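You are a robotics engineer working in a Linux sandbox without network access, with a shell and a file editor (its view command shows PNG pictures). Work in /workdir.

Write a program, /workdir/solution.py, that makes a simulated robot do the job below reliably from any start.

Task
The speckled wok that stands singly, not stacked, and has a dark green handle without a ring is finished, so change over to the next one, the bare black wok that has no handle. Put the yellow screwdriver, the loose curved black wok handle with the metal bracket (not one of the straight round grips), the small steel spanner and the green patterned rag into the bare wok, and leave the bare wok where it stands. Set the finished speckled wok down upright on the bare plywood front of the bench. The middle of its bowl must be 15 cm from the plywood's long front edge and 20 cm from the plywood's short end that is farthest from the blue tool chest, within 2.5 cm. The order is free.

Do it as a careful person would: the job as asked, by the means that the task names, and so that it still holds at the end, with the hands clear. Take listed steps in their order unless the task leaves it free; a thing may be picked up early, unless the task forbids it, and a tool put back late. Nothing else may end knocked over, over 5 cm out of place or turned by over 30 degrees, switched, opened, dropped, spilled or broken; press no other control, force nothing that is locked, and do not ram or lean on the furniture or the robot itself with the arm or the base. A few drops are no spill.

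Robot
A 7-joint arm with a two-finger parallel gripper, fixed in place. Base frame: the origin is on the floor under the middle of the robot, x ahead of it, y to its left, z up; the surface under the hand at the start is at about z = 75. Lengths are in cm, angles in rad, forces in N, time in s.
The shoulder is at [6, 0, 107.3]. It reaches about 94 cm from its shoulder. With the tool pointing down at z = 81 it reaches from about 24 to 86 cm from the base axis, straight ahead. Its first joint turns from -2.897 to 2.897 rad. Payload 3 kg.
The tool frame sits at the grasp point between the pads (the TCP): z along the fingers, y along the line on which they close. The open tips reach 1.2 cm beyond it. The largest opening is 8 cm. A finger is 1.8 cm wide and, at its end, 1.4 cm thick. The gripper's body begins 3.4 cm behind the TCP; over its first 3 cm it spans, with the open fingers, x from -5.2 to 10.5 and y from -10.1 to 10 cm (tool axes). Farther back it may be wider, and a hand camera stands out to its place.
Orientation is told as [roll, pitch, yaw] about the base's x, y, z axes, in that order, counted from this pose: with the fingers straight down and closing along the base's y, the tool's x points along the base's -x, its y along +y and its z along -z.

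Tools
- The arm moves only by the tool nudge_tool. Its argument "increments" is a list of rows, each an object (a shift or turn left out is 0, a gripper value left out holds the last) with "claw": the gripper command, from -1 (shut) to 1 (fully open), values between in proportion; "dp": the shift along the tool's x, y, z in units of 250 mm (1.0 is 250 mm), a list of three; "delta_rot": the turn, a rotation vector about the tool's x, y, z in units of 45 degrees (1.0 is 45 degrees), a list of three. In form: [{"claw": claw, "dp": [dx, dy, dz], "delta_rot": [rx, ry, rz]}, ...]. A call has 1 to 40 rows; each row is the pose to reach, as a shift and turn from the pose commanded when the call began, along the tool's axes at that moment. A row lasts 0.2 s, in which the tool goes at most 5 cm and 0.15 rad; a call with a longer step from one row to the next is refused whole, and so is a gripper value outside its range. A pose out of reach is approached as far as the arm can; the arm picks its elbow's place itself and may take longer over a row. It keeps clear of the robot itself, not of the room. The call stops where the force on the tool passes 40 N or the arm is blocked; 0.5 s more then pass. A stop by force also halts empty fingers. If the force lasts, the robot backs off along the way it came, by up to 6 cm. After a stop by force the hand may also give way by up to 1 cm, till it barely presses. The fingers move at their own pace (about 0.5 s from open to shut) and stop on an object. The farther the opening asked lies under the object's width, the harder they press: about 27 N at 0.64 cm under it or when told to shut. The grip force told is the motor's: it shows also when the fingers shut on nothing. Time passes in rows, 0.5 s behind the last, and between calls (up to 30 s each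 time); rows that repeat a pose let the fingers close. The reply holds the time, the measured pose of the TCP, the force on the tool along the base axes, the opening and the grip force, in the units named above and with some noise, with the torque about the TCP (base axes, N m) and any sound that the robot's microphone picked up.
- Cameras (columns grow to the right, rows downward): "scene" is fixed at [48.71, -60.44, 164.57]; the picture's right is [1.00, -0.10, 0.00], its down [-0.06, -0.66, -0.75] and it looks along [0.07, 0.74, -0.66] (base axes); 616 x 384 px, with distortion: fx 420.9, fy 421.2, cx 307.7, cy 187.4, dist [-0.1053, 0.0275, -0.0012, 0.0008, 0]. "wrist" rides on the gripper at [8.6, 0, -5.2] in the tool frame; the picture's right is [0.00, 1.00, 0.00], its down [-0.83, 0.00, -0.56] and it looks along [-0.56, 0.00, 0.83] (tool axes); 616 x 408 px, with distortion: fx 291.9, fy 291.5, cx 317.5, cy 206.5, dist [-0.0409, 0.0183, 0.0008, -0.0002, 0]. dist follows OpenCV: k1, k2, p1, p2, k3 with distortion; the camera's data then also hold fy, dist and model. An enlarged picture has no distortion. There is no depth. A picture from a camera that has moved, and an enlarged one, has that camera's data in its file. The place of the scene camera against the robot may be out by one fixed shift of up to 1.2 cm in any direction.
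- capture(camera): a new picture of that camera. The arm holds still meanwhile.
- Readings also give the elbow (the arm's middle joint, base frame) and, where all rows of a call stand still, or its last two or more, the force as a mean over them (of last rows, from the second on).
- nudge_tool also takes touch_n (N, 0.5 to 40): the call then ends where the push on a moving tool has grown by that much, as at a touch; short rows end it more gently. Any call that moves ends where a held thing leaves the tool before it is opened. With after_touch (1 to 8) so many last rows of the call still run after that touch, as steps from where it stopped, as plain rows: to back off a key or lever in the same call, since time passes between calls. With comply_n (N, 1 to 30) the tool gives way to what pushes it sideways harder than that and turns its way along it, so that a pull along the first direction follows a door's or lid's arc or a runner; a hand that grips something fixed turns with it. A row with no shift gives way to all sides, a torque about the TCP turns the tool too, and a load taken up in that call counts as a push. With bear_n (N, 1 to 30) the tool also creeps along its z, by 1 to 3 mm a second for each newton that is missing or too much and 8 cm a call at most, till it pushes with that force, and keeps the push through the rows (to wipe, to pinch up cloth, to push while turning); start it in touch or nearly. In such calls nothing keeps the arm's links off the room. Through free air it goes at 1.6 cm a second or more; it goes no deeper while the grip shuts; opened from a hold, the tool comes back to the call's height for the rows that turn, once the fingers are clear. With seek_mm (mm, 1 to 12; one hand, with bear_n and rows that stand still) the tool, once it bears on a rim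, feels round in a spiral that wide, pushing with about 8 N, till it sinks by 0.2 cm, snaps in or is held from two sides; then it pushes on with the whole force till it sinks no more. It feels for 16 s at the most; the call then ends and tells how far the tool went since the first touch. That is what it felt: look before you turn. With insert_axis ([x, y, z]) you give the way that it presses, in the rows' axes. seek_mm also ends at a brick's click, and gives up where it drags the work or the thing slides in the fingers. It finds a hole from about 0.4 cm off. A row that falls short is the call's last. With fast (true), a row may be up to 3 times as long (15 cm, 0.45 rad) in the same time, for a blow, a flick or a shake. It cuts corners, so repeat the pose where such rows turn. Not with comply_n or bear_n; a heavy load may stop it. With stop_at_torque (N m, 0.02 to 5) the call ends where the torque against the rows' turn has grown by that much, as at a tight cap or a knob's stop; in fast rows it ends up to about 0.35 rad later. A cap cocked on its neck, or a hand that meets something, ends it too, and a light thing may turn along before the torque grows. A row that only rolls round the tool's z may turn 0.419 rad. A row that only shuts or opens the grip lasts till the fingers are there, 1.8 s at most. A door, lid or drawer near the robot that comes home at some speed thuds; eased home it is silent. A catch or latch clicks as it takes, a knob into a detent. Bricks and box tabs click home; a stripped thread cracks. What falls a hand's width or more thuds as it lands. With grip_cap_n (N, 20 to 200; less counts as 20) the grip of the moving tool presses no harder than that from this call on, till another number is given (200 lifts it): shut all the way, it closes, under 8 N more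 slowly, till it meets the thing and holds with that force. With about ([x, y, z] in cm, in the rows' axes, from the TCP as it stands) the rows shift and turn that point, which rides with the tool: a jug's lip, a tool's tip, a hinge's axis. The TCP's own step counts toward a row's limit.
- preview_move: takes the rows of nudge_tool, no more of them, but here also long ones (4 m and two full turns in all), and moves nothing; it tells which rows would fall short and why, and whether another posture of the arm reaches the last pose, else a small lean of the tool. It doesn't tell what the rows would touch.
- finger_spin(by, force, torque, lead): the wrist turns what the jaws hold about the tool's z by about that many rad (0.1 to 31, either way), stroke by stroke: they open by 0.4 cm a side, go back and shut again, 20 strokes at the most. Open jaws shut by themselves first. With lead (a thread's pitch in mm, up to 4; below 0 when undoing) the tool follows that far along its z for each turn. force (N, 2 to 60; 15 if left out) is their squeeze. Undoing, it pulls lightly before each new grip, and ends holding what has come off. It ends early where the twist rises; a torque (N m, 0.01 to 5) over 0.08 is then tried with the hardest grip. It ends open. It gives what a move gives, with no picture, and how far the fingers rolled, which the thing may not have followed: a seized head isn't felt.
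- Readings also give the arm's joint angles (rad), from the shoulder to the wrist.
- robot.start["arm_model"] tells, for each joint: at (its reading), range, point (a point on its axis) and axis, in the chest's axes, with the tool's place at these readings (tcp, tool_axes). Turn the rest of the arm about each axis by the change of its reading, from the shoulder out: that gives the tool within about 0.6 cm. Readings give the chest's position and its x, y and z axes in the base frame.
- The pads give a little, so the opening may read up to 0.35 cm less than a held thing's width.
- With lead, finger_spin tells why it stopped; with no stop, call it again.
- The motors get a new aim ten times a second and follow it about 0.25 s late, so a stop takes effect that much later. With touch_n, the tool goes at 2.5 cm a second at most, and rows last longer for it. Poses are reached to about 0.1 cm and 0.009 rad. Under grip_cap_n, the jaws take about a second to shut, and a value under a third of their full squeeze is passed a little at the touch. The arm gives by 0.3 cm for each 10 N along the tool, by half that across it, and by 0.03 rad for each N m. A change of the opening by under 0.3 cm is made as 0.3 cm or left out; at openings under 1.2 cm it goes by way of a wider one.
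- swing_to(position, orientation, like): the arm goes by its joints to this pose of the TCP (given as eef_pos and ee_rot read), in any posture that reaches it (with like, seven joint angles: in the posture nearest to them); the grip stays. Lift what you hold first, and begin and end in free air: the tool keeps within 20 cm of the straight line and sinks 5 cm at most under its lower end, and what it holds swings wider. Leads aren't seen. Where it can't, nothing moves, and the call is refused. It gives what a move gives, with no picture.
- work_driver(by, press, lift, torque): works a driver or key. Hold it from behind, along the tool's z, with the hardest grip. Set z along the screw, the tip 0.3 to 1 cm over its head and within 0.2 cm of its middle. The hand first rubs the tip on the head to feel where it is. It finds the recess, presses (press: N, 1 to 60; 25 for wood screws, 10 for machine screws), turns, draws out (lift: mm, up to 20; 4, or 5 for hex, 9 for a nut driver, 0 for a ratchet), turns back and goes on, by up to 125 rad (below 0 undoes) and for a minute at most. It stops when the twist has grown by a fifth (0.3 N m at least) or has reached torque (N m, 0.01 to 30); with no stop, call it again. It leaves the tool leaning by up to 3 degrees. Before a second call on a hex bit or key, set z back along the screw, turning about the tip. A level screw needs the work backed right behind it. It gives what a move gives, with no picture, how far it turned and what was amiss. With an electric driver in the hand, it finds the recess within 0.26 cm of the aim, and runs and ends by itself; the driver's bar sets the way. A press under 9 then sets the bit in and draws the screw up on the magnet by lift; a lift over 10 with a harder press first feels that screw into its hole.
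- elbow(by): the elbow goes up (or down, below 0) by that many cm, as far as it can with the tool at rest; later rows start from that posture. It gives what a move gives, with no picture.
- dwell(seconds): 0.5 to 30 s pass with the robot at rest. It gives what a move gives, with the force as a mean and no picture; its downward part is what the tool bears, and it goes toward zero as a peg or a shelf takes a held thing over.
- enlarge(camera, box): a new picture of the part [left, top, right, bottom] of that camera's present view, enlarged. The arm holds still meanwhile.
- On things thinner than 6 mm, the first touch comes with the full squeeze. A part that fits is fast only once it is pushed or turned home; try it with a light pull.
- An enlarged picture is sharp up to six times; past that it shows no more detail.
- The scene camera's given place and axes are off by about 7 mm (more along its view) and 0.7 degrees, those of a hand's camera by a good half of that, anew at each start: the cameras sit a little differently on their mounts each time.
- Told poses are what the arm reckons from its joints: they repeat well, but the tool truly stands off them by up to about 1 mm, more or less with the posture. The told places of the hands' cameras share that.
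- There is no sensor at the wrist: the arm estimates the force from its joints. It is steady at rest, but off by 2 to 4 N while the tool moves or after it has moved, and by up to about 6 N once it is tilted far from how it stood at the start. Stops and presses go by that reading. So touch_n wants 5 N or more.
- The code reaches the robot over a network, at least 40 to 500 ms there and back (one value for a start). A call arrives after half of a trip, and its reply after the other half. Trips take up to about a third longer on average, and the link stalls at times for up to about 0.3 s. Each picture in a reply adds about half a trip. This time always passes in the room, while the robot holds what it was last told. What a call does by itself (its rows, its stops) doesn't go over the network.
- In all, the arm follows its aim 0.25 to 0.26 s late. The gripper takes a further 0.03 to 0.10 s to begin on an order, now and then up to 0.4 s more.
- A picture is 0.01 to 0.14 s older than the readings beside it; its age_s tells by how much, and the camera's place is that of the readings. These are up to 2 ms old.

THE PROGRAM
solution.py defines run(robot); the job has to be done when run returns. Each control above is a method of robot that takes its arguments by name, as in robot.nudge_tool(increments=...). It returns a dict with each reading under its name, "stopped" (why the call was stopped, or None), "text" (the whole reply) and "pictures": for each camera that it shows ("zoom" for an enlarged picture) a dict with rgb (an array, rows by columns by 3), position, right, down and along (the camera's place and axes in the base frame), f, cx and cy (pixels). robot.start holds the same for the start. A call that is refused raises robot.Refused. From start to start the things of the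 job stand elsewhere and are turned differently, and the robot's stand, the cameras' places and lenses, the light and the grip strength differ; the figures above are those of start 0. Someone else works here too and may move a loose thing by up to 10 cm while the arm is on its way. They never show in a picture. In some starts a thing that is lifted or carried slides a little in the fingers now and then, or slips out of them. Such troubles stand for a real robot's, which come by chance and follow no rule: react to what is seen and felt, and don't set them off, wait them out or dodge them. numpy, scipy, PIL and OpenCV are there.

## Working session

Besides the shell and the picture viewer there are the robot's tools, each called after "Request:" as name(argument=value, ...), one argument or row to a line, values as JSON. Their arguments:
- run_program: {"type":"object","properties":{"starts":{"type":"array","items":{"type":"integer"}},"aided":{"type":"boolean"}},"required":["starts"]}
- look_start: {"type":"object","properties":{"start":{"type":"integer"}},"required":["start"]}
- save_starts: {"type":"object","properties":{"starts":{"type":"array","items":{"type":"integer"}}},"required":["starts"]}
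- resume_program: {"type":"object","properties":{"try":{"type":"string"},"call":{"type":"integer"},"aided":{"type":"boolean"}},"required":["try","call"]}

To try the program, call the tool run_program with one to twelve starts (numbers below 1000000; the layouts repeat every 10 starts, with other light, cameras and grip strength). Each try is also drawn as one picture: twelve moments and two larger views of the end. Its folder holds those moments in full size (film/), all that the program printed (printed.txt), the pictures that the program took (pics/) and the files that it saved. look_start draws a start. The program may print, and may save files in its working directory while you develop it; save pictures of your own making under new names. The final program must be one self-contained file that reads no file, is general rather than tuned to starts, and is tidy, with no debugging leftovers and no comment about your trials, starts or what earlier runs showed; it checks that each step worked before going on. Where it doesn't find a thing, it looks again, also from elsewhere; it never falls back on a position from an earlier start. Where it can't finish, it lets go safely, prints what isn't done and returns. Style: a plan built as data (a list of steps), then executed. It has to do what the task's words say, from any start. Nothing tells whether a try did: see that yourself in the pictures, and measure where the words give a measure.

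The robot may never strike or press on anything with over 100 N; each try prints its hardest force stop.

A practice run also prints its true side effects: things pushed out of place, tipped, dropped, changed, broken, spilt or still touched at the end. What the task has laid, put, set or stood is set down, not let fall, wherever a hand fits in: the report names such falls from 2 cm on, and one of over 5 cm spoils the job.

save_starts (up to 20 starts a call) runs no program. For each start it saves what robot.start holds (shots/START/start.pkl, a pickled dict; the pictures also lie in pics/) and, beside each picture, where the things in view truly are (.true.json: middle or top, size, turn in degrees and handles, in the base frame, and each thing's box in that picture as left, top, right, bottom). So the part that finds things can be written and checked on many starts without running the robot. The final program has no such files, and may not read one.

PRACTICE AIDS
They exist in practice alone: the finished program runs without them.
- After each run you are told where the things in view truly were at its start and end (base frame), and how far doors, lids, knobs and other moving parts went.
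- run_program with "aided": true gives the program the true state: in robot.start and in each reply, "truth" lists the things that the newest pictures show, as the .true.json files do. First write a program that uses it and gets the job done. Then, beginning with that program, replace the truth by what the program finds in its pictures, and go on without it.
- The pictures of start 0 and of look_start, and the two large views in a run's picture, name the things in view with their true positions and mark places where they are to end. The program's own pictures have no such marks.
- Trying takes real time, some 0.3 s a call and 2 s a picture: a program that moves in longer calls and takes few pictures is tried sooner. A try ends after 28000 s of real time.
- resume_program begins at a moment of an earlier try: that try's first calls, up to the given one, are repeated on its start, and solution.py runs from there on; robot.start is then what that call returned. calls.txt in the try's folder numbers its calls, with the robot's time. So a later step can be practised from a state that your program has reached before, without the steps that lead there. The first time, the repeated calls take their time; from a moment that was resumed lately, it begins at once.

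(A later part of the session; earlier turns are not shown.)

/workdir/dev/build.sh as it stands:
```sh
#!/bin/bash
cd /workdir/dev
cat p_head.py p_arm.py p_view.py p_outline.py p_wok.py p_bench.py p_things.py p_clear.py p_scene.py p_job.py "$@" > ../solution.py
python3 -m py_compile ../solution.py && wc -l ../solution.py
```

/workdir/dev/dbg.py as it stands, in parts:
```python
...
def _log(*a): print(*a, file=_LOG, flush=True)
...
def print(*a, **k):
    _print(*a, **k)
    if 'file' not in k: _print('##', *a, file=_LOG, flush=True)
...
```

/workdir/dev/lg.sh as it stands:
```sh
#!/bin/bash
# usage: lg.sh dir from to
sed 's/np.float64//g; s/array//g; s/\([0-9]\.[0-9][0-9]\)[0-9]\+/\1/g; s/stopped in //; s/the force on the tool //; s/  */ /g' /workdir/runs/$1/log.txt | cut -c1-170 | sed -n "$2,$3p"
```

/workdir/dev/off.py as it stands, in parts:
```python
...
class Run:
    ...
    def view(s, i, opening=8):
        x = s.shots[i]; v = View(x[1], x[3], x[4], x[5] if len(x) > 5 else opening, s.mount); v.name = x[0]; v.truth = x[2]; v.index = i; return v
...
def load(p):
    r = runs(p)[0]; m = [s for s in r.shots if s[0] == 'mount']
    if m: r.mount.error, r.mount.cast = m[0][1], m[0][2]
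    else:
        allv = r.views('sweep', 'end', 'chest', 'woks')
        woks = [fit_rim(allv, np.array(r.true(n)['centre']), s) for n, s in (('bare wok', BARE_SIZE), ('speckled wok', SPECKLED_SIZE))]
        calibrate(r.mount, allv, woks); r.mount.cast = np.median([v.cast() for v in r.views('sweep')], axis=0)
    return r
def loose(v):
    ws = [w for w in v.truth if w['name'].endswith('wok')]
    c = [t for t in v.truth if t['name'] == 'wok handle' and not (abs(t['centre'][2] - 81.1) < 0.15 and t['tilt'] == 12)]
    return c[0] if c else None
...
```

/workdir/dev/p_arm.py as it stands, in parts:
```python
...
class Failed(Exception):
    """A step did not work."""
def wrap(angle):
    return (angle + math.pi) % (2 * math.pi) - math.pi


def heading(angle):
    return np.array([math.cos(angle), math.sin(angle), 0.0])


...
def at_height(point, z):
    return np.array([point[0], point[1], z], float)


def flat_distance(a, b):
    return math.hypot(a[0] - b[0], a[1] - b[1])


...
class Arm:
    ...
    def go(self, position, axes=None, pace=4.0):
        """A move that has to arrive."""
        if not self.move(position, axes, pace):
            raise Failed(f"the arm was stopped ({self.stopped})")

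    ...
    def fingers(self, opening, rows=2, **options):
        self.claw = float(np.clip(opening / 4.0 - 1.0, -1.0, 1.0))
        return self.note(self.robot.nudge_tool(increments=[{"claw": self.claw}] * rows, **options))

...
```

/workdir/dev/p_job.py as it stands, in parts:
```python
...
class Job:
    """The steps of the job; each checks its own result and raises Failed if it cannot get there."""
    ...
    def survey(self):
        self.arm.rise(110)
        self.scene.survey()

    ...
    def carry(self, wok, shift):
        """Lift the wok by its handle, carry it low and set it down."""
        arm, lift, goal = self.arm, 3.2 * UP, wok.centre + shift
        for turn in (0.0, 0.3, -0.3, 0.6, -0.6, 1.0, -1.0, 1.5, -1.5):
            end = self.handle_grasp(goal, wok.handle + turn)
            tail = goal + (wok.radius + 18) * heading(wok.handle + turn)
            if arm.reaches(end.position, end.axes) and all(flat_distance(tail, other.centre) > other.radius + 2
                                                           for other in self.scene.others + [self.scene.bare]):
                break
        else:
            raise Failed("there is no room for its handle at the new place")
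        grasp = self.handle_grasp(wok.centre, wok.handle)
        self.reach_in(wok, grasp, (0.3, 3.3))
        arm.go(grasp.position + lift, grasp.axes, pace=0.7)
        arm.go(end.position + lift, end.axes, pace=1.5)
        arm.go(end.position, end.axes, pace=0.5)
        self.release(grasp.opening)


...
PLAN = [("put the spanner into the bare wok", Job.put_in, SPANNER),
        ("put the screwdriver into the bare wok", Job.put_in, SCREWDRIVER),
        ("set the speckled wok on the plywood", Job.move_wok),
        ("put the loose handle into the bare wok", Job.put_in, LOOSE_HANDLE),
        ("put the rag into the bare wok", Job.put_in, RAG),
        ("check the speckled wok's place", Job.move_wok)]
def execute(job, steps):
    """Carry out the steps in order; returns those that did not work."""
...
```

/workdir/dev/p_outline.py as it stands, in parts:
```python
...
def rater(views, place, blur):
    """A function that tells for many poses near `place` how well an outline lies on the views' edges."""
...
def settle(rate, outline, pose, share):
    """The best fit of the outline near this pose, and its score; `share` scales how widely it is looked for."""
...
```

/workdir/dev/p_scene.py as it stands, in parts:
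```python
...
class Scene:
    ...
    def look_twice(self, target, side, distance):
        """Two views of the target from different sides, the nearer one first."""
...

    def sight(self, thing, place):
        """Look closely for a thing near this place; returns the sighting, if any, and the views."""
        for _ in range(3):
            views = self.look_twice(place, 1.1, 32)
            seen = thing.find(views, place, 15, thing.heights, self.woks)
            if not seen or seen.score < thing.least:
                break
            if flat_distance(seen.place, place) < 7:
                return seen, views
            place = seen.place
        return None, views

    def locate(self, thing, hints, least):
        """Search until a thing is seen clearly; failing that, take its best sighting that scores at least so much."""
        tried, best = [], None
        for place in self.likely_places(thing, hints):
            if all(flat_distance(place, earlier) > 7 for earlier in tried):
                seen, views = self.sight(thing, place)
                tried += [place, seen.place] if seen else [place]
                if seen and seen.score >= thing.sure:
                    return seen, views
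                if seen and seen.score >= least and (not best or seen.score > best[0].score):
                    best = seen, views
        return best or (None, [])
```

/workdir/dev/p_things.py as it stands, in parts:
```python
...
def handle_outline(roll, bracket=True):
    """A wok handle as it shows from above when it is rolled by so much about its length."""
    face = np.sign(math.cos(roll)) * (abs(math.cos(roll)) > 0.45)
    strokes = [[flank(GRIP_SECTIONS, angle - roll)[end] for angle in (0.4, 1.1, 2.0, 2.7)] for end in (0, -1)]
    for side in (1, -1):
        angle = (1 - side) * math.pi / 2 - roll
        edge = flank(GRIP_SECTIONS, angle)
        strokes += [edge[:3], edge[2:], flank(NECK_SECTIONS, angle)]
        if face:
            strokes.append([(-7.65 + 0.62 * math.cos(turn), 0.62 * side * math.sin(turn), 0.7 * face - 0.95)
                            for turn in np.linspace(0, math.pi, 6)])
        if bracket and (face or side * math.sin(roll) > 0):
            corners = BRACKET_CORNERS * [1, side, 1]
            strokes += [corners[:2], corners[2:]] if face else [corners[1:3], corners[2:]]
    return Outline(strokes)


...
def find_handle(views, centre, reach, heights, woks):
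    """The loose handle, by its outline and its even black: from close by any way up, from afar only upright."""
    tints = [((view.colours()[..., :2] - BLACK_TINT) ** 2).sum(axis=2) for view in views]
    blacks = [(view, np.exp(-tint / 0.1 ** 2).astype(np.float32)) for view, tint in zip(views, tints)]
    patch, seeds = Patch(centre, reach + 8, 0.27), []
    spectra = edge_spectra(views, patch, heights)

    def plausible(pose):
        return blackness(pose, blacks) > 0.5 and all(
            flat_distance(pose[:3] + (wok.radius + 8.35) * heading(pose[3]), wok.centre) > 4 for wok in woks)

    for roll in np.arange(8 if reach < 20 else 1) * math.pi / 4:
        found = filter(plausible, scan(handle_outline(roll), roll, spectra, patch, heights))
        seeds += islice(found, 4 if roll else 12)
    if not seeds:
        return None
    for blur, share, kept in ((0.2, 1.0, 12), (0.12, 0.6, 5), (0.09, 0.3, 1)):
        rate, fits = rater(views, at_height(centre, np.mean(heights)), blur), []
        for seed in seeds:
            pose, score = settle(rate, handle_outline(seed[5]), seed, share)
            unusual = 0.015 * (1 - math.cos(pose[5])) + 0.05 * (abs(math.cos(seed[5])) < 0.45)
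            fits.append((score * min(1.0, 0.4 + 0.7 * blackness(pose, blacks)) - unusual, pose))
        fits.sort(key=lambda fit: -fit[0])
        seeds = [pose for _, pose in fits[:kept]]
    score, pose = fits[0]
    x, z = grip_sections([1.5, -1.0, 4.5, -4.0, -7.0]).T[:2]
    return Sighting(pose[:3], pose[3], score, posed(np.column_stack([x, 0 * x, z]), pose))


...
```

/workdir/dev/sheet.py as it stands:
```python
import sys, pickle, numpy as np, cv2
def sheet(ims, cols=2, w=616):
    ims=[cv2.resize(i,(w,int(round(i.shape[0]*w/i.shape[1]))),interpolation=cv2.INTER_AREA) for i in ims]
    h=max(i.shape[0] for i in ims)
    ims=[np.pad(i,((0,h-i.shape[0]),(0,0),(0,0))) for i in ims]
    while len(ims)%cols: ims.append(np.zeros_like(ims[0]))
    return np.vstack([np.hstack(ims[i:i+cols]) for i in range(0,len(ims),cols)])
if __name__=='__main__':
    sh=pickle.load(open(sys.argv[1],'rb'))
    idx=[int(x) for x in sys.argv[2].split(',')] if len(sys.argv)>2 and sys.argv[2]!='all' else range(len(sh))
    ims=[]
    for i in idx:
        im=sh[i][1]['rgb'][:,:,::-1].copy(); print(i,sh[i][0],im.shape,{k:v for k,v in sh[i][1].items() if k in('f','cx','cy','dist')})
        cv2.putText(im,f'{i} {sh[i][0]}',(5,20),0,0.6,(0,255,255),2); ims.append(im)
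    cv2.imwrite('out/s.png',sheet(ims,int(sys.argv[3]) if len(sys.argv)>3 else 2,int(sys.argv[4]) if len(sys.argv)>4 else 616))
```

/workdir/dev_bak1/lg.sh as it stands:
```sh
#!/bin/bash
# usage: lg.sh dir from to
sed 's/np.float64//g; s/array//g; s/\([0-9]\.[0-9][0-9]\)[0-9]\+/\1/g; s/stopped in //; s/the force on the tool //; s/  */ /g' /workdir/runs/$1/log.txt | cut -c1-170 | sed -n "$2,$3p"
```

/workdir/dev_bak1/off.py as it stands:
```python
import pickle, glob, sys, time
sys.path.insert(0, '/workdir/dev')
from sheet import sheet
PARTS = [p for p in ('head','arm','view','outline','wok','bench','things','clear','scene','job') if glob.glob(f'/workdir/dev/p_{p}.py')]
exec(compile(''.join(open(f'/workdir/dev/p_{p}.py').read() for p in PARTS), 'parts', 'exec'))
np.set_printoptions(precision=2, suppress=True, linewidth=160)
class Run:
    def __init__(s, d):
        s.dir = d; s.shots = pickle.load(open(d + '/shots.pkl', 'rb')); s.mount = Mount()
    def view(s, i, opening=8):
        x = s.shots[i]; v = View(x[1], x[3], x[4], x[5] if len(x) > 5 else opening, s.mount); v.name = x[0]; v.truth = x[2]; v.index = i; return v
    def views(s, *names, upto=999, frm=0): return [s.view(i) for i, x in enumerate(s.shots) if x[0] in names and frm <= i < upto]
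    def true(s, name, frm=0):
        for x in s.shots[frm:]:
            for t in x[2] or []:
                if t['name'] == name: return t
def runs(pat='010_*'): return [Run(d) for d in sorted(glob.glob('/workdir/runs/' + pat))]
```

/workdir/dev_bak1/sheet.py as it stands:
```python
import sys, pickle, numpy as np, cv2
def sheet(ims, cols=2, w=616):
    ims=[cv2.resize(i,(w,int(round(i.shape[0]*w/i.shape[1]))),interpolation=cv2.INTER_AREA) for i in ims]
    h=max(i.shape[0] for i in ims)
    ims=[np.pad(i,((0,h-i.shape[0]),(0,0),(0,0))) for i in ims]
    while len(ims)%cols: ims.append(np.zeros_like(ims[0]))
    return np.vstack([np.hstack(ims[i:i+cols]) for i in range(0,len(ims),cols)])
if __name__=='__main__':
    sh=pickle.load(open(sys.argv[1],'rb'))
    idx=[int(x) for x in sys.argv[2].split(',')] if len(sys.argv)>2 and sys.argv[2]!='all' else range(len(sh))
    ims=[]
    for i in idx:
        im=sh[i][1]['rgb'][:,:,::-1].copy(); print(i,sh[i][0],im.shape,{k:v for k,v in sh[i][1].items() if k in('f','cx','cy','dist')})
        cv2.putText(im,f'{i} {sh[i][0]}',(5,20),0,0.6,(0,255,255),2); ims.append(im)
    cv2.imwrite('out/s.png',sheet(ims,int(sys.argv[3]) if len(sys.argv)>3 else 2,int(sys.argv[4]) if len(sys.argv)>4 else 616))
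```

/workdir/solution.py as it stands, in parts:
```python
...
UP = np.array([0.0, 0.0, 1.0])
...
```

```bash
cd /workdir; python3 - <<'E'
p='dev/p_things.py'; s=open(p).read()
s=s.replace("(abs(math.cos(roll)) > 0.45)","(abs(math.cos(roll)) > 0.8)")
s=s.replace("0.05 * (abs(math.cos(seed[5])) < 0.45)","0.04 * (abs(math.cos(seed[5])) < 0.8)")
s=s.replace("((0.2, 1.0, 12), (0.12, 0.6, 5), (0.09, 0.3, 1))","((0.22, 1.2, 14), (0.14, 0.7, 6), (0.09, 0.35, 1))")
open(p,'w').write(s)
p='dev/p_scene.py'; s=open(p).read()
a=s.index('    def sight('); b=s.index('    def locate(')
s=s[:a]+'''    def sight(self, thing, place):
        """Look closely for a thing near this place, from more sides while in doubt; returns sighting and views."""
        views = []
        for side, distance in ((1.1, 32), (1.9, 29), (0.4, 29)):
            views = views[-2:] + self.look_twice(place, side, distance)
            seen = thing.find(views, place, 15, thing.heights, self.woks)
            if not seen or seen.score < 0.9 * thing.least:
                return None, views
            if flat_distance(seen.place, place) > 7:
                views = []
            elif seen.score >= thing.sure or len(views) > 2:
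                break
            place = seen.place
        return (seen if views else None), views

'''+s[b:]
open(p,'w').write(s)
p='dev/p_job.py'; s=open(p).read()
s=s.replace("        arm.go(end.position, end.axes, pace=0.5)\n","        arm.go(at_height(end.position, self.grasp.position[2] - 0.3), end.axes, pace=0.5)\n")
open(p,'w').write(s)
E
python3 dev/t_h6.py close
cat > dev/x2.py <<'E'

_DROPS = [5]
_lift = Job.lift
def _lift2(self, thing, grasp):
    _lift(self, thing, grasp)
    arm = self.arm
    _T.setdefault('home', (grasp.position.copy(), grasp.axes))
    _log('## HELD', arm.opening)
    if _DROPS[0]:
        _DROPS[0] -= 1
        p, R = _T['home']; rnd = np.random.default_rng(_DROPS[0] + int(abs(p[0]) * 100))
        arm.go(at_height(p + rnd.normal(size=3) * 0.5, 88.5 + rnd.uniform(-1.5, 1.5)), R, pace=2)
        arm.fingers(arm.opening + 0.5, rows=4); arm.fingers(0.0, rows=4)
        raise Failed('DROPPED')
Job.lift = _lift2
ATTEMPTS = 16
def _run(robot):
    job = Job(robot); job.survey()
    execute(job, [PLAN[3]])
E
dev/build.sh dbg.py x2.py
```

```text
013_* [29, 30] off 0.4 z 81.9 score 0.70 6s | near 0.70@-4 0.61@173 0.58@-18 | far 0.58 0.56 0.54
013_* [31, 32] off 0.4 z 81.9 score 0.69 6s | near 0.69@-5 0.67@-13 | far 0.56 0.54 0.52 
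013_* [33, 34] off 0.5 z 81.7 score 0.69 6s | near 0.69@-3 | far 0.61 0.56 0.52 
013_* [35, 36] off 0.4 z 81.9 score 0.70 6s | near 0.70@-6 0.69@-12 0.61@162 | far 0.55 0.55 0.54
011_* [54, 55] off 0.4 z 81.9 score 0.73 6s | near 0.73@-5 0.67@-17 0.65@161 | far 0.57 0.54 0.52
011_* [57, 58] off 1.1 z 79.9 score 0.65 6s | near 0.65@-137 0.65@-137 0.54@18 0.52@10 | far 0.56 0.53
011_* [59, 60] off 1.2 z 79.7 score 0.65 6s | near 0.65@-138 0.64@-134 0.52@134 0.50@46 | far 0.54 0.51
012_* [23, 24] off 0.5 z 81.2 score 0.63 6s | near 0.63@-15 0.57@177 0.56@-47 | far 0.61 0.53 0.49
012_* [26, 27] off 0.8 z 80.2 score 0.67 6s | near 0.67@-25 0.60@1 0.54@-124 | far 0.55 0.54 0.54
010_start2 [39, 41] off 0.3 z 82.0 score 0.73 6s | near 0.73@-8 0.68@-27 | far 0.56 0.55 0.53 
010_start7 [39, 41] off 0.4 z 82.1 score 0.73 6s | near 0.73@-6 0.65@167 0.61@-180 | far 0.57 0.55 0.53
013_* [39] off 0.6 z 79.6 score 0.82 5s | near 0.82@-8 0.81@-11 0.72@-174 0.71@-172 0.6 | far 0.63
1457 ../solution.py
```

Request:
run_program(
  starts=[2,5],
  aided=true,
)

```text
start 2: the program ran to its end; ended at 526 s after 205 calls; force stops 0; side effects: grip was pushed out of place; picture: runs/014_start2/film.png
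truly, at the start (base frame, cm): screwdriver middle [68.6, -36.3, 77.3], turned -39.0 degrees; bare wok middle [22.3, -37.8, 79.1], turned -135.0 degrees; wok handle middle [48.2, -58.8, 80.2], turned 137.0 degrees; spanner middle [46.0, -15.9, 75.2], turned -57.0 degrees; speckled wok middle [66.1, -38.1, 79.4], turned -119.0 degrees; plywood bench front top [21.6, -36.4, 75.0], turned -135.0 degrees; patterned rag middle [50.1, -46.2, 75.2], its own corners [[44.4, -42.4, 75.5], [47.3, -40.3, 75.3], [55.5, -49.7, 75.3], [52.6, -51.9, 75.5]], 41% lying open; eye bolt middle [35.4, -54.9, 79.6], turned -135.0 degrees; eye bolt middle [37.2, -52.0, 79.1], turned -135.0 degrees; eye bolt middle [32.0, -58.5, 77.0], turned -135.0 degrees; eye bolt middle [35.6, -57.4, 77.0], turned -135.0 degrees; eye bolt middle [39.8, -52.3, 77.0], turned -135.0 degrees; thick round grip middle [41.4, -60.9, 79.6], turned -135.0 degrees; thin round grip middle [43.1, -58.0, 79.1], turned -135.0 degrees; eyeless round grip middle [42.3, -59.5, 77.0], turned -135.0 degrees; thick round grip middle [38.0, -64.5, 77.0], turned -135.0 degrees
truly, at the end (base frame, cm): screwdriver middle [68.6, -36.3, 77.3], turned -39.0 degrees; bare wok middle [22.1, -37.6, 79.1], turned -135.0 degrees; wok handle middle [21.9, -35.6, 78.0], turned -36.0 degrees; spanner middle [46.0, -15.9, 75.2], turned -57.0 degrees; speckled wok middle [66.1, -38.1, 79.4], turned -119.0 degrees; plywood bench front top [21.6, -36.4, 75.0], turned -135.0 degrees; patterned rag middle [50.1, -46.2, 75.2], its own corners [[44.4, -42.4, 75.5], [47.3, -40.3, 75.3], [55.5, -49.7, 75.3], [52.6, -51.9, 75.5]], 41% lying open; thick round grip middle [37.3, -65.3, 76.9], turned -136.0 degrees; thick round grip middle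 [40.6, -61.8, 79.6], turned -136.0 degrees; eye bolt middle [31.4, -59.1, 76.9], turned -136.0 degrees; eye bolt middle [34.7, -55.8, 79.6], turned -136.0 degrees; thick round grip middle [40.9, -64.3, 76.9], turned -136.0 degrees; steel tray middle [41.2, -61.4, 77.2], turned -135.0 degrees; eyeless round grip middle [41.5, -60.5, 76.9], turned -136.0 degrees; thin round grip middle [43.0, -58.6, 78.3], turned -136.0 degrees; thread end middle [43.7, -81.6, 75.1]
loose handle: DROPPED
loose handle: DROPPED
loose handle: DROPPED
loose handle: DROPPED
loose handle: DROPPED
loose handle: it is no longer where it was seen
loose handle: it does not show in the bare wok
failed: put the loose handle into the bare wok: it was not found

start 5: the program ran to its end; ended at 1054 s after 333 calls; force stops 0; side effects: grip was pushed out of place; picture: runs/014_start5/film.png
truly, at the start (base frame, cm): screwdriver middle [47.0, 65.0, 77.3], turned 51.0 degrees; bare wok middle [48.4, 18.7, 79.1], turned -45.0 degrees; wok handle middle [69.4, 44.7, 80.2], turned -133.0 degrees; spanner middle [25.0, 50.8, 75.2], turned -17.0 degrees; speckled wok middle [48.7, 62.6, 79.4], turned -29.0 degrees; plywood bench front top [47.0, 18.0, 75.0], turned -45.0 degrees; patterned rag middle [56.8, 46.6, 75.2], its own corners [[53.0, 40.8, 75.5], [50.9, 43.8, 75.3], [60.3, 52.0, 75.3], [62.5, 49.0, 75.5]], 41% lying open; eye bolt middle [62.6, 33.6, 79.1], turned -45.0 degrees; eye bolt middle [65.5, 31.9, 79.6], turned -45.0 degrees; eye bolt middle [69.1, 28.4, 77.0], turned -45.0 degrees; eye bolt middle [62.9, 36.3, 77.0], turned -45.0 degrees; eye bolt middle [68.0, 32.0, 77.0], turned -45.0 degrees; thin round grip middle [68.6, 39.6, 79.1], turned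 -45.0 degrees; thick round grip middle [71.5, 37.8, 79.6], turned -45.0 degrees; eyeless round grip middle [70.1, 38.8, 77.0], turned -45.0 degrees
truly, at the end (base frame, cm): screwdriver middle [47.0, 65.0, 77.3], turned 51.0 degrees; bare wok middle [48.4, 18.7, 79.1], turned -45.0 degrees; wok handle middle [46.9, 19.7, 77.6], turned 44.0 degrees; spanner middle [25.0, 50.8, 75.2], turned -17.0 degrees; speckled wok middle [48.7, 62.6, 79.4], turned -29.0 degrees; plywood bench front top [47.0, 18.0, 75.0], turned -45.0 degrees; patterned rag middle [56.8, 46.6, 75.2], its own corners [[53.0, 40.8, 75.5], [50.9, 43.8, 75.3], [60.3, 52.0, 75.3], [62.5, 49.0, 75.4]], 41% lying open; eye bolt middle [63.1, 33.4, 78.2], turned -49.0 degrees; eye bolt middle [66.4, 31.2, 79.6], turned -45.0 degrees; eye bolt middle [63.0, 36.5, 76.9], turned -46.0 degrees; eye bolt middle [69.8, 27.9, 76.9], turned -45.0 degrees; eye bolt middle [68.9, 31.4, 76.9], turned -45.0 degrees; thin round grip middle [69.2, 39.4, 78.4], turned -49.0 degrees; thick round grip middle [72.4, 37.2, 79.6], turned -45.0 degrees; eyeless round grip middle [71.0, 38.1, 76.9], turned -45.0 degrees; steel tray middle [72.0, 37.8, 77.2], turned -45.0 degrees
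loose handle: DROPPED
loose handle: DROPPED
loose handle: DROPPED
loose handle: DROPPED
loose handle: it is no longer where it was seen
loose handle: it is no longer where it was seen
loose handle: it is no longer where it was seen
loose handle: DROPPED
done: put the loose handle into the bare wok
```

```bash
cd /workdir
for s in 2 5; do echo == $s; dev/lg.sh 014_start$s 1 2000 | awk '/GOAL/{f=1} f' | awk '/^shot/{n=$2} /TRUE/{t=$0} /find loose/{print n, $0, "|", t} /grasp|^##|MOVED|held thing/{print}' | sed 's/find loose handle//; s/TRUE \[[^]]*\]//; s/ [0-9.]*s |/|/' | cut -c1-120 | head -48; done
```

```text
== 2
   [ 41.03 -56.43 80.66] yaw 2.22 score 0.45| 
12   [ 47.87 -58.54 81.95] yaw 2.37 score 0.73|   [[48.8, -59.6, 81.8]] 137.0 14
14   [ 48.06 -58.73 81.83] yaw 2.37 score 0.68|   [[48.8, -59.6, 81.8]] 137.0 14
 grasp [ 46.99 -57.68 81.41] along 1.5 skew -3.14 pitch 0.0 gap 1.5
15   [ 47.83 -58.57 81.77] yaw 2.37 score 0.75|   [[48.8, -59.6, 81.8]] 137.0 14
## HELD 2.53
## loose handle: DROPPED
17   [ 48.19 -59.49 81.63] yaw 2.37 score 0.73|   [[49.0, -60.4, 81.5]] 138.0 15
 grasp [ 48.91 -60.18 81.3 ] along -1.0 skew -3.14 pitch 0.0 gap 2.0
18   [ 48.14 -59.46 81.19] yaw 2.38 score 0.68|   [[49.0, -60.4, 81.5]] 138.0 15
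## HELD 2.48
## loose handle: DROPPED
20   [ 45.96 -58.59 80.69] yaw 2.32 score 0.69|   [[46.8, -59.4, 80.2]] 135.0 22
 grasp [ 44.96 -57.47 80.48] along 1.5 skew 3.14 pitch 0.0 gap 2.0
21   [ 45.97 -58.36 80.34] yaw 2.31 score 0.75|   [[46.8, -59.4, 80.2]] 135.0 22
## HELD 2.58
## loose handle: DROPPED
23   [ 47.59 -58.94 81.69] yaw 2.39 score 0.73|   [[48.4, -59.9, 81.5]] 137.0 10
 grasp [ 44.28 -55.91 80.89] along 4.5 skew 3.14 pitch 0.0 gap 2.0
24   [ 47.35 -58.86 81.69] yaw 2.39 score 0.79|   [[48.4, -59.9, 81.5]] 137.0 10
## HELD 2.91
## loose handle: DROPPED
26   [ 49.79 -61.12 81.26] yaw 2.40 score 0.76|   [[50.6, -62.1, 81.1]] 139.0 14
 grasp [ 50.52 -61.8 80.9 ] along -1.0 skew -3.14 pitch 0.0 gap 2.0
27   [ 49.77 -61.16 80.88] yaw 2.40 score 0.71|   [[50.6, -62.1, 81.1]] 139.0 14
## HELD 2.48
## loose handle: DROPPED
29   [ 44.79 -57.51 80.58] yaw 2.33 score 0.66|   [[45.5, -58.4, 80.4]] 138.0 28
 grasp [ 41.77 -54.14 80.15] along 4.5 skew 0.0 pitch 0.0 gap 2.0
30   [ 42.09 -54.89 80.38] yaw 2.27 score 0.49|   [[45.5, -58.4, 80.4]] 138.0 28
## loose handle: it is no longer where it was seen
32   [ 41.73 -63.77 79.32] yaw -0.88 score 0.58|   [[45.5, -58.4, 80.4]] 138.0 28
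34   [ 44.78 -57.41 80.48] yaw 2.32 score 0.66|   [[45.5, -58.4, 80.4]] 138.0 28
36   [ 44.66 -57.36 80.67] yaw 2.33 score 0.73|   [[45.5, -58.4, 80.4]] 138.0 28
 grasp [ 41.68 -53.97 80.12] along 4.5 skew 0.0 pitch 0.0 gap 2.0
37   [ 38.18 -58.95 80.17] yaw 2.36 score 0.51|   [[45.5, -58.4, 80.4]] 138.0 28
## HELD 2.82
39   [ 25.63 -38.9 79.02] yaw 2.09 score 0.52|   [[21.9, -34.3, 79.3]] -36.0 38
## loose handle: it does not show in the bare wok
41   [ 22.97 -35.27 75.31] yaw 2.33 score 0.56|   [[21.9, -34.3, 79.3]] -36.0 38
43   [ 22.96 -34.89 79.19] yaw -0.74 score 0.58|   [[21.9, -34.3, 79.3]] -36.0 38
43   [ 47.83 -58.57 81.78] yaw 2.38 score 0.62|   [[21.9, -34.3, 79.3]] -36.0 38
45   [ 41.62 -62.87 75.47] yaw -0.90 score 0.59|   [[21.9, -34.3, 79.3]] -36.0 38
47   [ 44.42 -59.74 76.81] yaw -0.60 score 0.55|   [[21.9, -34.3, 79.3]] -36.0 38
49   [ 42.59 -57.32 78.14] yaw 2.36 score 0.53|   [[21.9, -34.3, 79.3]] -36.0 38
51   [ 43.99 -59.85 77.79] yaw -0.76 score 0.60|   [[21.9, -34.3, 79.3]] -36.0 38
53   [ 38.02 -58.91 80.72] yaw 2.34 score 0.58|   [[21.9, -34.3, 79.3]] -36.0 38
55   [ 45.38 -58.41 75.55] yaw -0.75 score 0.50|   [[21.9, -34.3, 79.3]] -36.0 38
== 5
   [68.63 37.09 80.03] yaw -2.30 score 0.45| 
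11   [69.17 44.22 81.93] yaw -2.35 score 0.71|   [[70.2, 45.2, 81.8]] -133.0 14
13   [69.4 44.46 81.84] yaw -2.35 score 0.66|   [[70.2, 45.2, 81.8]] -133.0 14
15   [69.27 44.24 81.8 ] yaw -2.34 score 0.64|   [[70.2, 45.2, 81.8]] -133.0 14
17   [69.94 44.13 82.03] yaw 0.62 score 0.46|   [[70.2, 45.2, 81.8]] -133.0 14
19   [36.51 58.22 80.3 ] yaw 1.99 score 0.46|   [[70.2, 45.2, 81.8]] -133.0 14
21   [40.07 12.65 78.67] yaw 2.08 score 0.39|   [[70.2, 45.2, 81.8]] -133.0 14
23   [35.57 80.04 80. ] yaw -3.07 score 0.42|   [[70.2, 45.2, 81.8]] -133.0 14
25   [28.58 78.85 83.88] yaw 2.84 score 0.40|   [[70.2, 45.2, 81.8]] -133.0 14
27   [60.09 13.58 83.87] yaw 1.10 score 0.45|   [[70.2, 45.2, 81.8]] -133.0 14
29   [73.18 37.53 74.9 ] yaw 0.75 score 0.57|   [[70.2, 45.2, 81.8]] -133.0 14
31   [69.37 44.24 81.85] yaw -2.35 score 0.66|   [[70.2, 45.2, 81.8]] -133.0 14
33   [69.16 44.2 82.08] yaw -2.34 score 0.72|   [[70.2, 45.2, 81.8]] -133.0 14
 grasp [68.11 43.13 81.68] along 1.5 skew 3.14 pitch 0.0 gap 1.5
34   [69.18 44.17 81.77] yaw -2.34 score 0.74|   [[70.2, 45.2, 81.8]] -133.0 14
## HELD 2.62
## loose handle: DROPPED
36   [68.73 44.65 81.82] yaw -2.28 score 0.70|   [[69.7, 45.7, 81.7]] -132.0 14
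 grasp [69.39 45.41 81.48] along -1.0 skew -3.14 pitch 0.0 gap 1.12
37   [68.72 44.65 81.48] yaw -2.28 score 0.70|   [[69.7, 45.7, 81.7]] -132.0 14
## HELD 2.5
## loose handle: DROPPED
39   [68.06 43.41 80.87] yaw -2.34 score 0.62|   [[69.2, 44.2, 80.2]] -139.0 31
41   [67.98 43.55 81.34] yaw -2.33 score 0.58|   [[69.2, 44.2, 80.2]] -139.0 31
41   [68.63 37.09 80.03] yaw -2.30 score 0.45|   [[69.2, 44.2, 80.2]] -139.0 31
43   [63.33 40.83 83.57] yaw -2.39 score 0.41|   [[69.2, 44.2, 80.2]] -139.0 31
45   [39.22 64.46 76.86] yaw 1.53 score 0.42|   [[69.2, 44.2, 80.2]] -139.0 31
47   [40.57 11.73 78.37] yaw 2.14 score 0.41|   [[69.2, 44.2, 80.2]] -139.0 31
49   [34.83 80.91 79.08] yaw -2.91 score 0.45|   [[69.2, 44.2, 80.2]] -139.0 31
51   [30.73 79.62 82.42] yaw 2.85 score 0.42|   [[69.2, 44.2, 80.2]] -139.0 31
53   [60.18 13.84 83.74] yaw 1.09 score 0.45|   [[69.2, 44.2, 80.2]] -139.0 31
55   [71.53 40.08 77.92] yaw 0.78 score 0.55|   [[69.2, 44.2, 80.2]] -139.0 31
57   [67.99 43.94 80.48] yaw -2.36 score 0.57|   [[69.2, 44.2, 80.2]] -139.0 31
59   [67.83 43.53 81.17] yaw -2.33 score 0.55|   [[69.2, 44.2, 80.2]] -139.0 31
 grasp [65.04 40.13 81.1 ] along 4.5 skew 3.14 pitch 0.0 gap 1.5
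60   [67.99 42.97 80.85] yaw -2.35 score 0.72|   [[69.2, 44.2, 80.2]] -139.0 31
## HELD 2.88
## loose handle: DROPPED
62   [71.71 46.25 81.26] yaw -2.39 score 0.73|   [[72.8, 47.2, 81.2]] -137.0 15
 grasp [70.62 45.22 80.93] along 1.5 skew 0.0 pitch 0.0 gap 1.5
63   [71.76 46.13 80.11] yaw -2.40 score 0.56|   [[72.8, 47.2, 81.2]] -137.0 15
## HELD 2.59
## loose handle: DROPPED
65   [73.74 37.27 74.39] yaw 0.76 score 0.58|   [[66.3, 40.1, 80.0]] 40.0 22
67   [67.24 40.9 80.3 ] yaw 0.76 score 0.71|   [[66.3, 40.1, 80.0]] 40.0 22
69   [66.82 40.75 80.49] yaw 0.76 score 0.66|   [[66.3, 40.1, 80.0]] 40.0 22
 grasp [70.06 43.89 80.2 ] along 4.5 skew 0.0 pitch 0.0 gap 2.0
70   [72.38 40.55 79.41] yaw 1.19 score 0.54|   [[66.3, 40.1, 80.0]] 40.0 22
```

```bash
cd /workdir; cat > dev/t_mv.py <<'E'
import pickle,sys,numpy as np
for d in sys.argv[1:]:
    sh=pickle.load(open(f'runs/{d}/shots.pkl','rb')); known=[]; print('==',d)
    for i,s in enumerate(sh):
        if s[0]=='mount': continue
        for t in s[2] or []:
            if not any(k in t['name'] for k in ('grip','eye','tray','tub')) or 'centre' not in t: continue
            c=[k for k in known if k['name']==t['name'] and k['size']==t['size'] and np.linalg.norm(np.subtract(k['centre'],t['centre']))<2.2]
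            if not c: known.append(dict(t)); continue
            k=min(c,key=lambda k:np.linalg.norm(np.subtract(k['centre'],t['centre'])))
            if np.linalg.norm(np.subtract(k['centre'],t['centre']))>0.7 or abs(np.diff(k['foot_top_z'])[0]-np.diff(t['foot_top_z'])[0])>0.5:
                print(i,t['name'],k['centre'],k['foot_top_z'],'->',t['centre'],t['foot_top_z'],t['yaw'],t['tilt']); k.update(t)
E
python3 dev/t_mv.py 014_start2 014_start5 012_start0 011_start1 013_start1
```

```text
== 014_start2
16 thick round grip [41.4, -60.9, 79.6] [78.0, 81.2] -> [40.9, -61.4, 79.6] [77.5, 81.7] -135.0 90
16 thin round grip [43.1, -58.0, 79.1] [77.9, 80.2] -> [43.0, -58.2, 78.4] [77.3, 79.6] -135.0 90
16 eye bolt [35.4, -54.9, 79.6] [79.3, 79.9] -> [34.9, -55.4, 79.6] [78.6, 80.5] -135.0 90
16 eyeless round grip [42.3, -59.5, 77.0] [75.3, 78.6] -> [41.8, -60.0, 76.9] [74.8, 79.0] -135.0 90
16 thick round grip [41.6, -63.5, 77.0] [75.4, 78.6] -> [41.2, -63.9, 76.9] [74.8, 79.0] -135.0 90
16 eye bolt [37.2, -52.0, 79.1] [78.8, 79.4] -> [37.0, -52.2, 78.4] [78.1, 78.8] -135.0 90
19 thick round grip [45.9, -58.4, 77.0] [75.4, 78.6] -> [46.1, -58.2, 77.0] [75.1, 78.9] -136.0 90
21 eye bolt [39.8, -52.3, 77.0] [76.7, 77.3] -> [40.2, -52.1, 77.0] [76.3, 77.6] -136.0 90
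28 thin round grip [43.0, -58.2, 78.4] [77.3, 79.6] -> [42.9, -58.5, 78.4] [76.9, 79.9] -137.0 92
30 eye bolt [35.6, -57.4, 77.0] [76.7, 77.3] -> [34.9, -58.0, 76.9] [76.0, 77.9] -136.0 90
38 thin round grip [42.9, -58.5, 78.4] [76.9, 79.9] -> [43.0, -58.6, 78.3] [77.1, 79.5] -136.0 90
39 eye bolt [40.2, -52.1, 77.0] [76.3, 77.6] -> [39.9, -52.3, 76.9] [76.0, 77.9] -135.0 90
== 014_start5
61 thick round grip [69.0, 42.3, 77.0] [75.4, 78.6] -> [68.7, 42.7, 77.0] [75.0, 78.9] -45.0 90
61 eye bolt [62.9, 36.3, 77.0] [76.7, 77.3] -> [62.6, 36.7, 77.0] [76.3, 77.7] -45.0 90
64 thick round grip [71.5, 37.8, 79.6] [78.0, 81.2] -> [72.0, 37.3, 79.6] [77.5, 81.7] -45.0 90
64 thin round grip [68.6, 39.6, 79.1] [77.9, 80.2] -> [68.9, 39.6, 78.4] [76.7, 80.1] -49.0 91
64 eye bolt [65.5, 31.9, 79.6] [79.3, 79.9] -> [66.0, 31.3, 79.6] [78.7, 80.5] -45.0 90
64 eyeless round grip [70.1, 38.8, 77.0] [75.3, 78.6] -> [70.7, 38.2, 76.9] [74.8, 79.1] -45.0 90
64 thick round grip [74.1, 38.1, 77.0] [75.4, 78.6] -> [74.5, 37.6, 76.9] [74.8, 79.0] -45.0 90
64 eye bolt [62.6, 33.6, 79.1] [78.8, 79.4] -> [62.8, 33.7, 78.2] [76.6, 79.8] -49.0 91
64 thick round grip [75.1, 34.5, 77.0] [75.4, 78.6] -> [75.5, 34.1, 77.0] [75.0, 79.0] -45.0 90
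66 eye bolt [68.0, 32.0, 77.0] [76.7, 77.3] -> [68.5, 31.6, 76.9] [76.0, 77.9] -45.0 90
79 eye bolt [69.1, 28.4, 77.0] [76.7, 77.3] -> [69.4, 28.1, 77.0] [76.2, 77.7] -45.0 90
120 thin round grip [68.9, 39.6, 78.4] [76.7, 80.1] -> [69.0, 39.5, 78.2] [76.9, 79.6] -45.0 90
== 012_start0
26 thin round grip [68.6, 39.6, 79.1] [77.9, 80.2] -> [68.5, 39.7, 78.9] [77.4, 80.3] -44.0 90
26 eye bolt [62.6, 33.6, 79.1] [78.8, 79.4] -> [62.6, 33.6, 78.9] [78.2, 79.6] -44.0 90
29 thick round grip [69.0, 42.3, 77.0] [75.4, 78.6] -> [68.3, 42.9, 77.0] [74.9, 79.0] -44.0 90
29 thin round grip [68.5, 39.7, 78.9] [77.4, 80.3] -> [68.6, 39.8, 78.2] [76.7, 79.8] -44.0 90
29 thick round grip [71.5, 37.8, 79.6] [78.0, 81.2] -> [71.8, 37.5, 79.6] [77.5, 81.7] -44.0 90
30 eye bolt [62.6, 33.6, 78.9] [78.2, 79.6] -> [62.7, 33.7, 78.2] [76.8, 79.6] -44.0 90
30 eye bolt [62.9, 36.3, 77.0] [76.7, 77.3] -> [62.4, 36.7, 76.9] [76.1, 77.8] -44.0 90
30 eye bolt [65.5, 31.9, 79.6] [79.3, 79.9] -> [65.9, 31.4, 79.6] [78.7, 80.6] -44.0 90
30 eyeless round grip [70.1, 38.8, 77.0] [75.3, 78.6] -> [70.5, 38.4, 76.9] [74.8, 79.0] -44.0 90
== 011_start1
20 grip pad [69.2, 67.7, 77.7] [77.6, 77.8] -> [70.8, 67.0, 78.0] [77.8, 78.1] -41.0 0
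21 grip pad [70.8, 67.0, 78.0] [77.8, 78.1] -> [69.2, 67.7, 77.7] [77.6, 77.8] -39.0 0
21 grip pad [69.2, 67.7, 77.7] [77.6, 77.8] -> [70.8, 67.0, 78.0] [77.8, 78.1] -41.0 0
21 grip pad [70.8, 67.0, 78.0] [77.8, 78.1] -> [71.6, 65.8, 77.7] [77.6, 77.8] -37.0 0
23 grip pad [71.6, 65.8, 77.7] [77.6, 77.8] -> [70.8, 67.0, 78.0] [77.8, 78.1] -41.0 0
24 grip pad [70.8, 67.0, 78.0] [77.8, 78.1] -> [71.6, 65.8, 77.7] [77.6, 77.8] -37.0 0
== 013_start1
18 grip pad [69.2, 67.7, 77.7] [77.6, 77.8] -> [70.8, 67.0, 78.0] [77.8, 78.1] -41.0 0
18 grip pad [70.8, 67.0, 78.0] [77.8, 78.1] -> [71.6, 65.8, 77.7] [77.6, 77.8] -37.0 0
```

```bash
cd /workdir; cat > dev/t_h8.py <<'E'
exec(open('dev/off.py').read())
import multiprocessing as mp
# samples: pairs of 'sight' views near the handle, pose seeded from truth
def seeds_from_truth(t):
    c,h=np.array(t['centre']),np.array(t['handles'][0]); yaw=math.radians(t['yaw']); out=[]
    for roll in np.radians([t['tilt'],-t['tilt'],0.6*t['tilt'],-0.6*t['tilt'],0]):
        for sl in (-0.1,0.1): out.append(np.array([*(h+1.2*heading(yaw)+0.2*UP),yaw,sl,roll]))
    return out
def one(c):
    r=load(c[0]); vs=[r.view(i) for i in c[1]]; t=loose(vs[0]); fits=[]
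    rs=[(rater(vs,np.array(t['centre']),b),s) for b,s in ((0.22,1.0),(0.14,0.6),(0.09,0.35))]
    for p in seeds_from_truth(t):
        for rate,s in rs: p,sc=settle(rate,handle_outline(p[5]),p,s)
        fits.append((sc,p))
    sc,p=max(fits,key=lambda f:f[0]); return c,p,sc,t
if __name__=='__main__':
    cases=[('011_*',(54,55)),('011_*',(57,58)),('011_*',(59,60)),('012_*',(13,14)),('012_*',(23,24)),('012_*',(26,27)),('013_*',(31,32)),('010_start7',(39,41)),('010_start4',(41,43))]
    cases=cases[:8]+[('014_start2',(i-1,i)) for i in (14,17,20,23,26,29,34,36,41,43)]+[('014_start5',(i-1,i)) for i in (11,13,15,36,39,41,57,59,62,67,69)]
    with mp.Pool(2) as p: res=p.map(one,cases)
    pickle.dump(res,open('out/hs.pkl','wb'))
    for c,p,sc,t in res: print(c,round(sc,2),p[:3]-t['handles'][0],np.degrees([wrap(p[3]-math.radians(t['yaw'])),p[4],p[5]]).round(),t['tilt'])
E
python3 dev/t_h8.py
```

```text
('011_*', (54, 55)) 0.73 [-1.   -0.96  0.1 ] [-2.  1. -6.] 14
('011_*', (57, 58)) 0.72 [-1.   -0.93  0.26] [  -6.    5. -138.] 135
('011_*', (59, 60)) 0.72 [-0.86 -1.07 -0.04] [  -8.    3. -139.] 135
('012_*', (13, 14)) 0.8 [-0.64  0.77  0.54] [-0. -3. -0.] 13
('012_*', (23, 24)) 0.63 [0.77 0.82 0.27] [ -3.  -5. -15.] 23
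('012_*', (26, 27)) 0.68 [0.66 0.81 0.24] [ -4.  -2. -24.] 26
('013_*', (31, 32)) 0.69 [-0.99 -0.95  0.07] [-1.  1. -6.] 14
('010_start7', (39, 41)) 0.73 [-0.86  0.93  0.32] [-1.  0. -7.] 14
('014_start2', (13, 14)) 0.68 [-0.69  0.9   0.  ] [-1.  1. -5.] 14
('014_start2', (16, 17)) 0.72 [-0.79  0.93  0.13] [-2.  1. -9.] 15
('014_start2', (19, 20)) 0.71 [-0.82  0.85  0.49] [ -2.  -6. -15.] 22
('014_start2', (22, 23)) 0.73 [-0.8   0.98  0.17] [0. 2. 5.] 10
('014_start2', (25, 26)) 0.76 [-0.81  0.98  0.16] [-2. -0. -4.] 14
('014_start2', (28, 29)) 0.67 [-0.74  0.89  0.17] [ -4.  -3. -24.] 28
('014_start2', (33, 34)) 0.71 [-0.59  0.82  0.17] [ -5.  -3. -20.] 28
('014_start2', (35, 36)) 0.73 [-0.83  1.05  0.3 ] [ -5.  -1. -24.] 28
('014_start2', (40, 41)) 0.6 [ 1.11 -0.57 -0.32] [ -6.   9. -40.] 38
('014_start2', (42, 43)) 0.68 [ 1.15 -0.31 -0.39] [ -7.   8. -55.] 38
('014_start5', (10, 11)) 0.71 [-1.02 -0.99  0.13] [-1.  2. -2.] 14
('014_start5', (12, 13)) 0.66 [-0.8  -0.75  0.05] [-2.  1. -3.] 14
('014_start5', (14, 15)) 0.74 [-1.06 -0.98  0.36] [-1.  1. -3.] 14
('014_start5', (35, 36)) 0.7 [-0.97 -1.05  0.11] [1. 1. 9.] 14
('014_start5', (38, 39)) 0.67 [-1.24 -0.56  0.76] [ 7. -3. 42.] 31
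('014_start5', (40, 41)) 0.65 [-1.24 -0.16  0.26] [ 6. -7. 59.] 31
('014_start5', (56, 57)) 0.66 [-1.4  -0.23  0.77] [ 7. -5. 61.] 31
('014_start5', (58, 59)) 0.72 [-1.09 -0.96  0.47] [ 5. -8. 28.] 31
('014_start5', (61, 62)) 0.73 [-1.06 -0.98  0.09] [ 0. -1.  4.] 15
('014_start5', (66, 67)) 0.7 [0.97 0.77 0.3 ] [ 3. -3. 16.] 22
('014_start5', (68, 69)) 0.67 [0.54 0.64 0.51] [ 4. -4.  8.] 22
```

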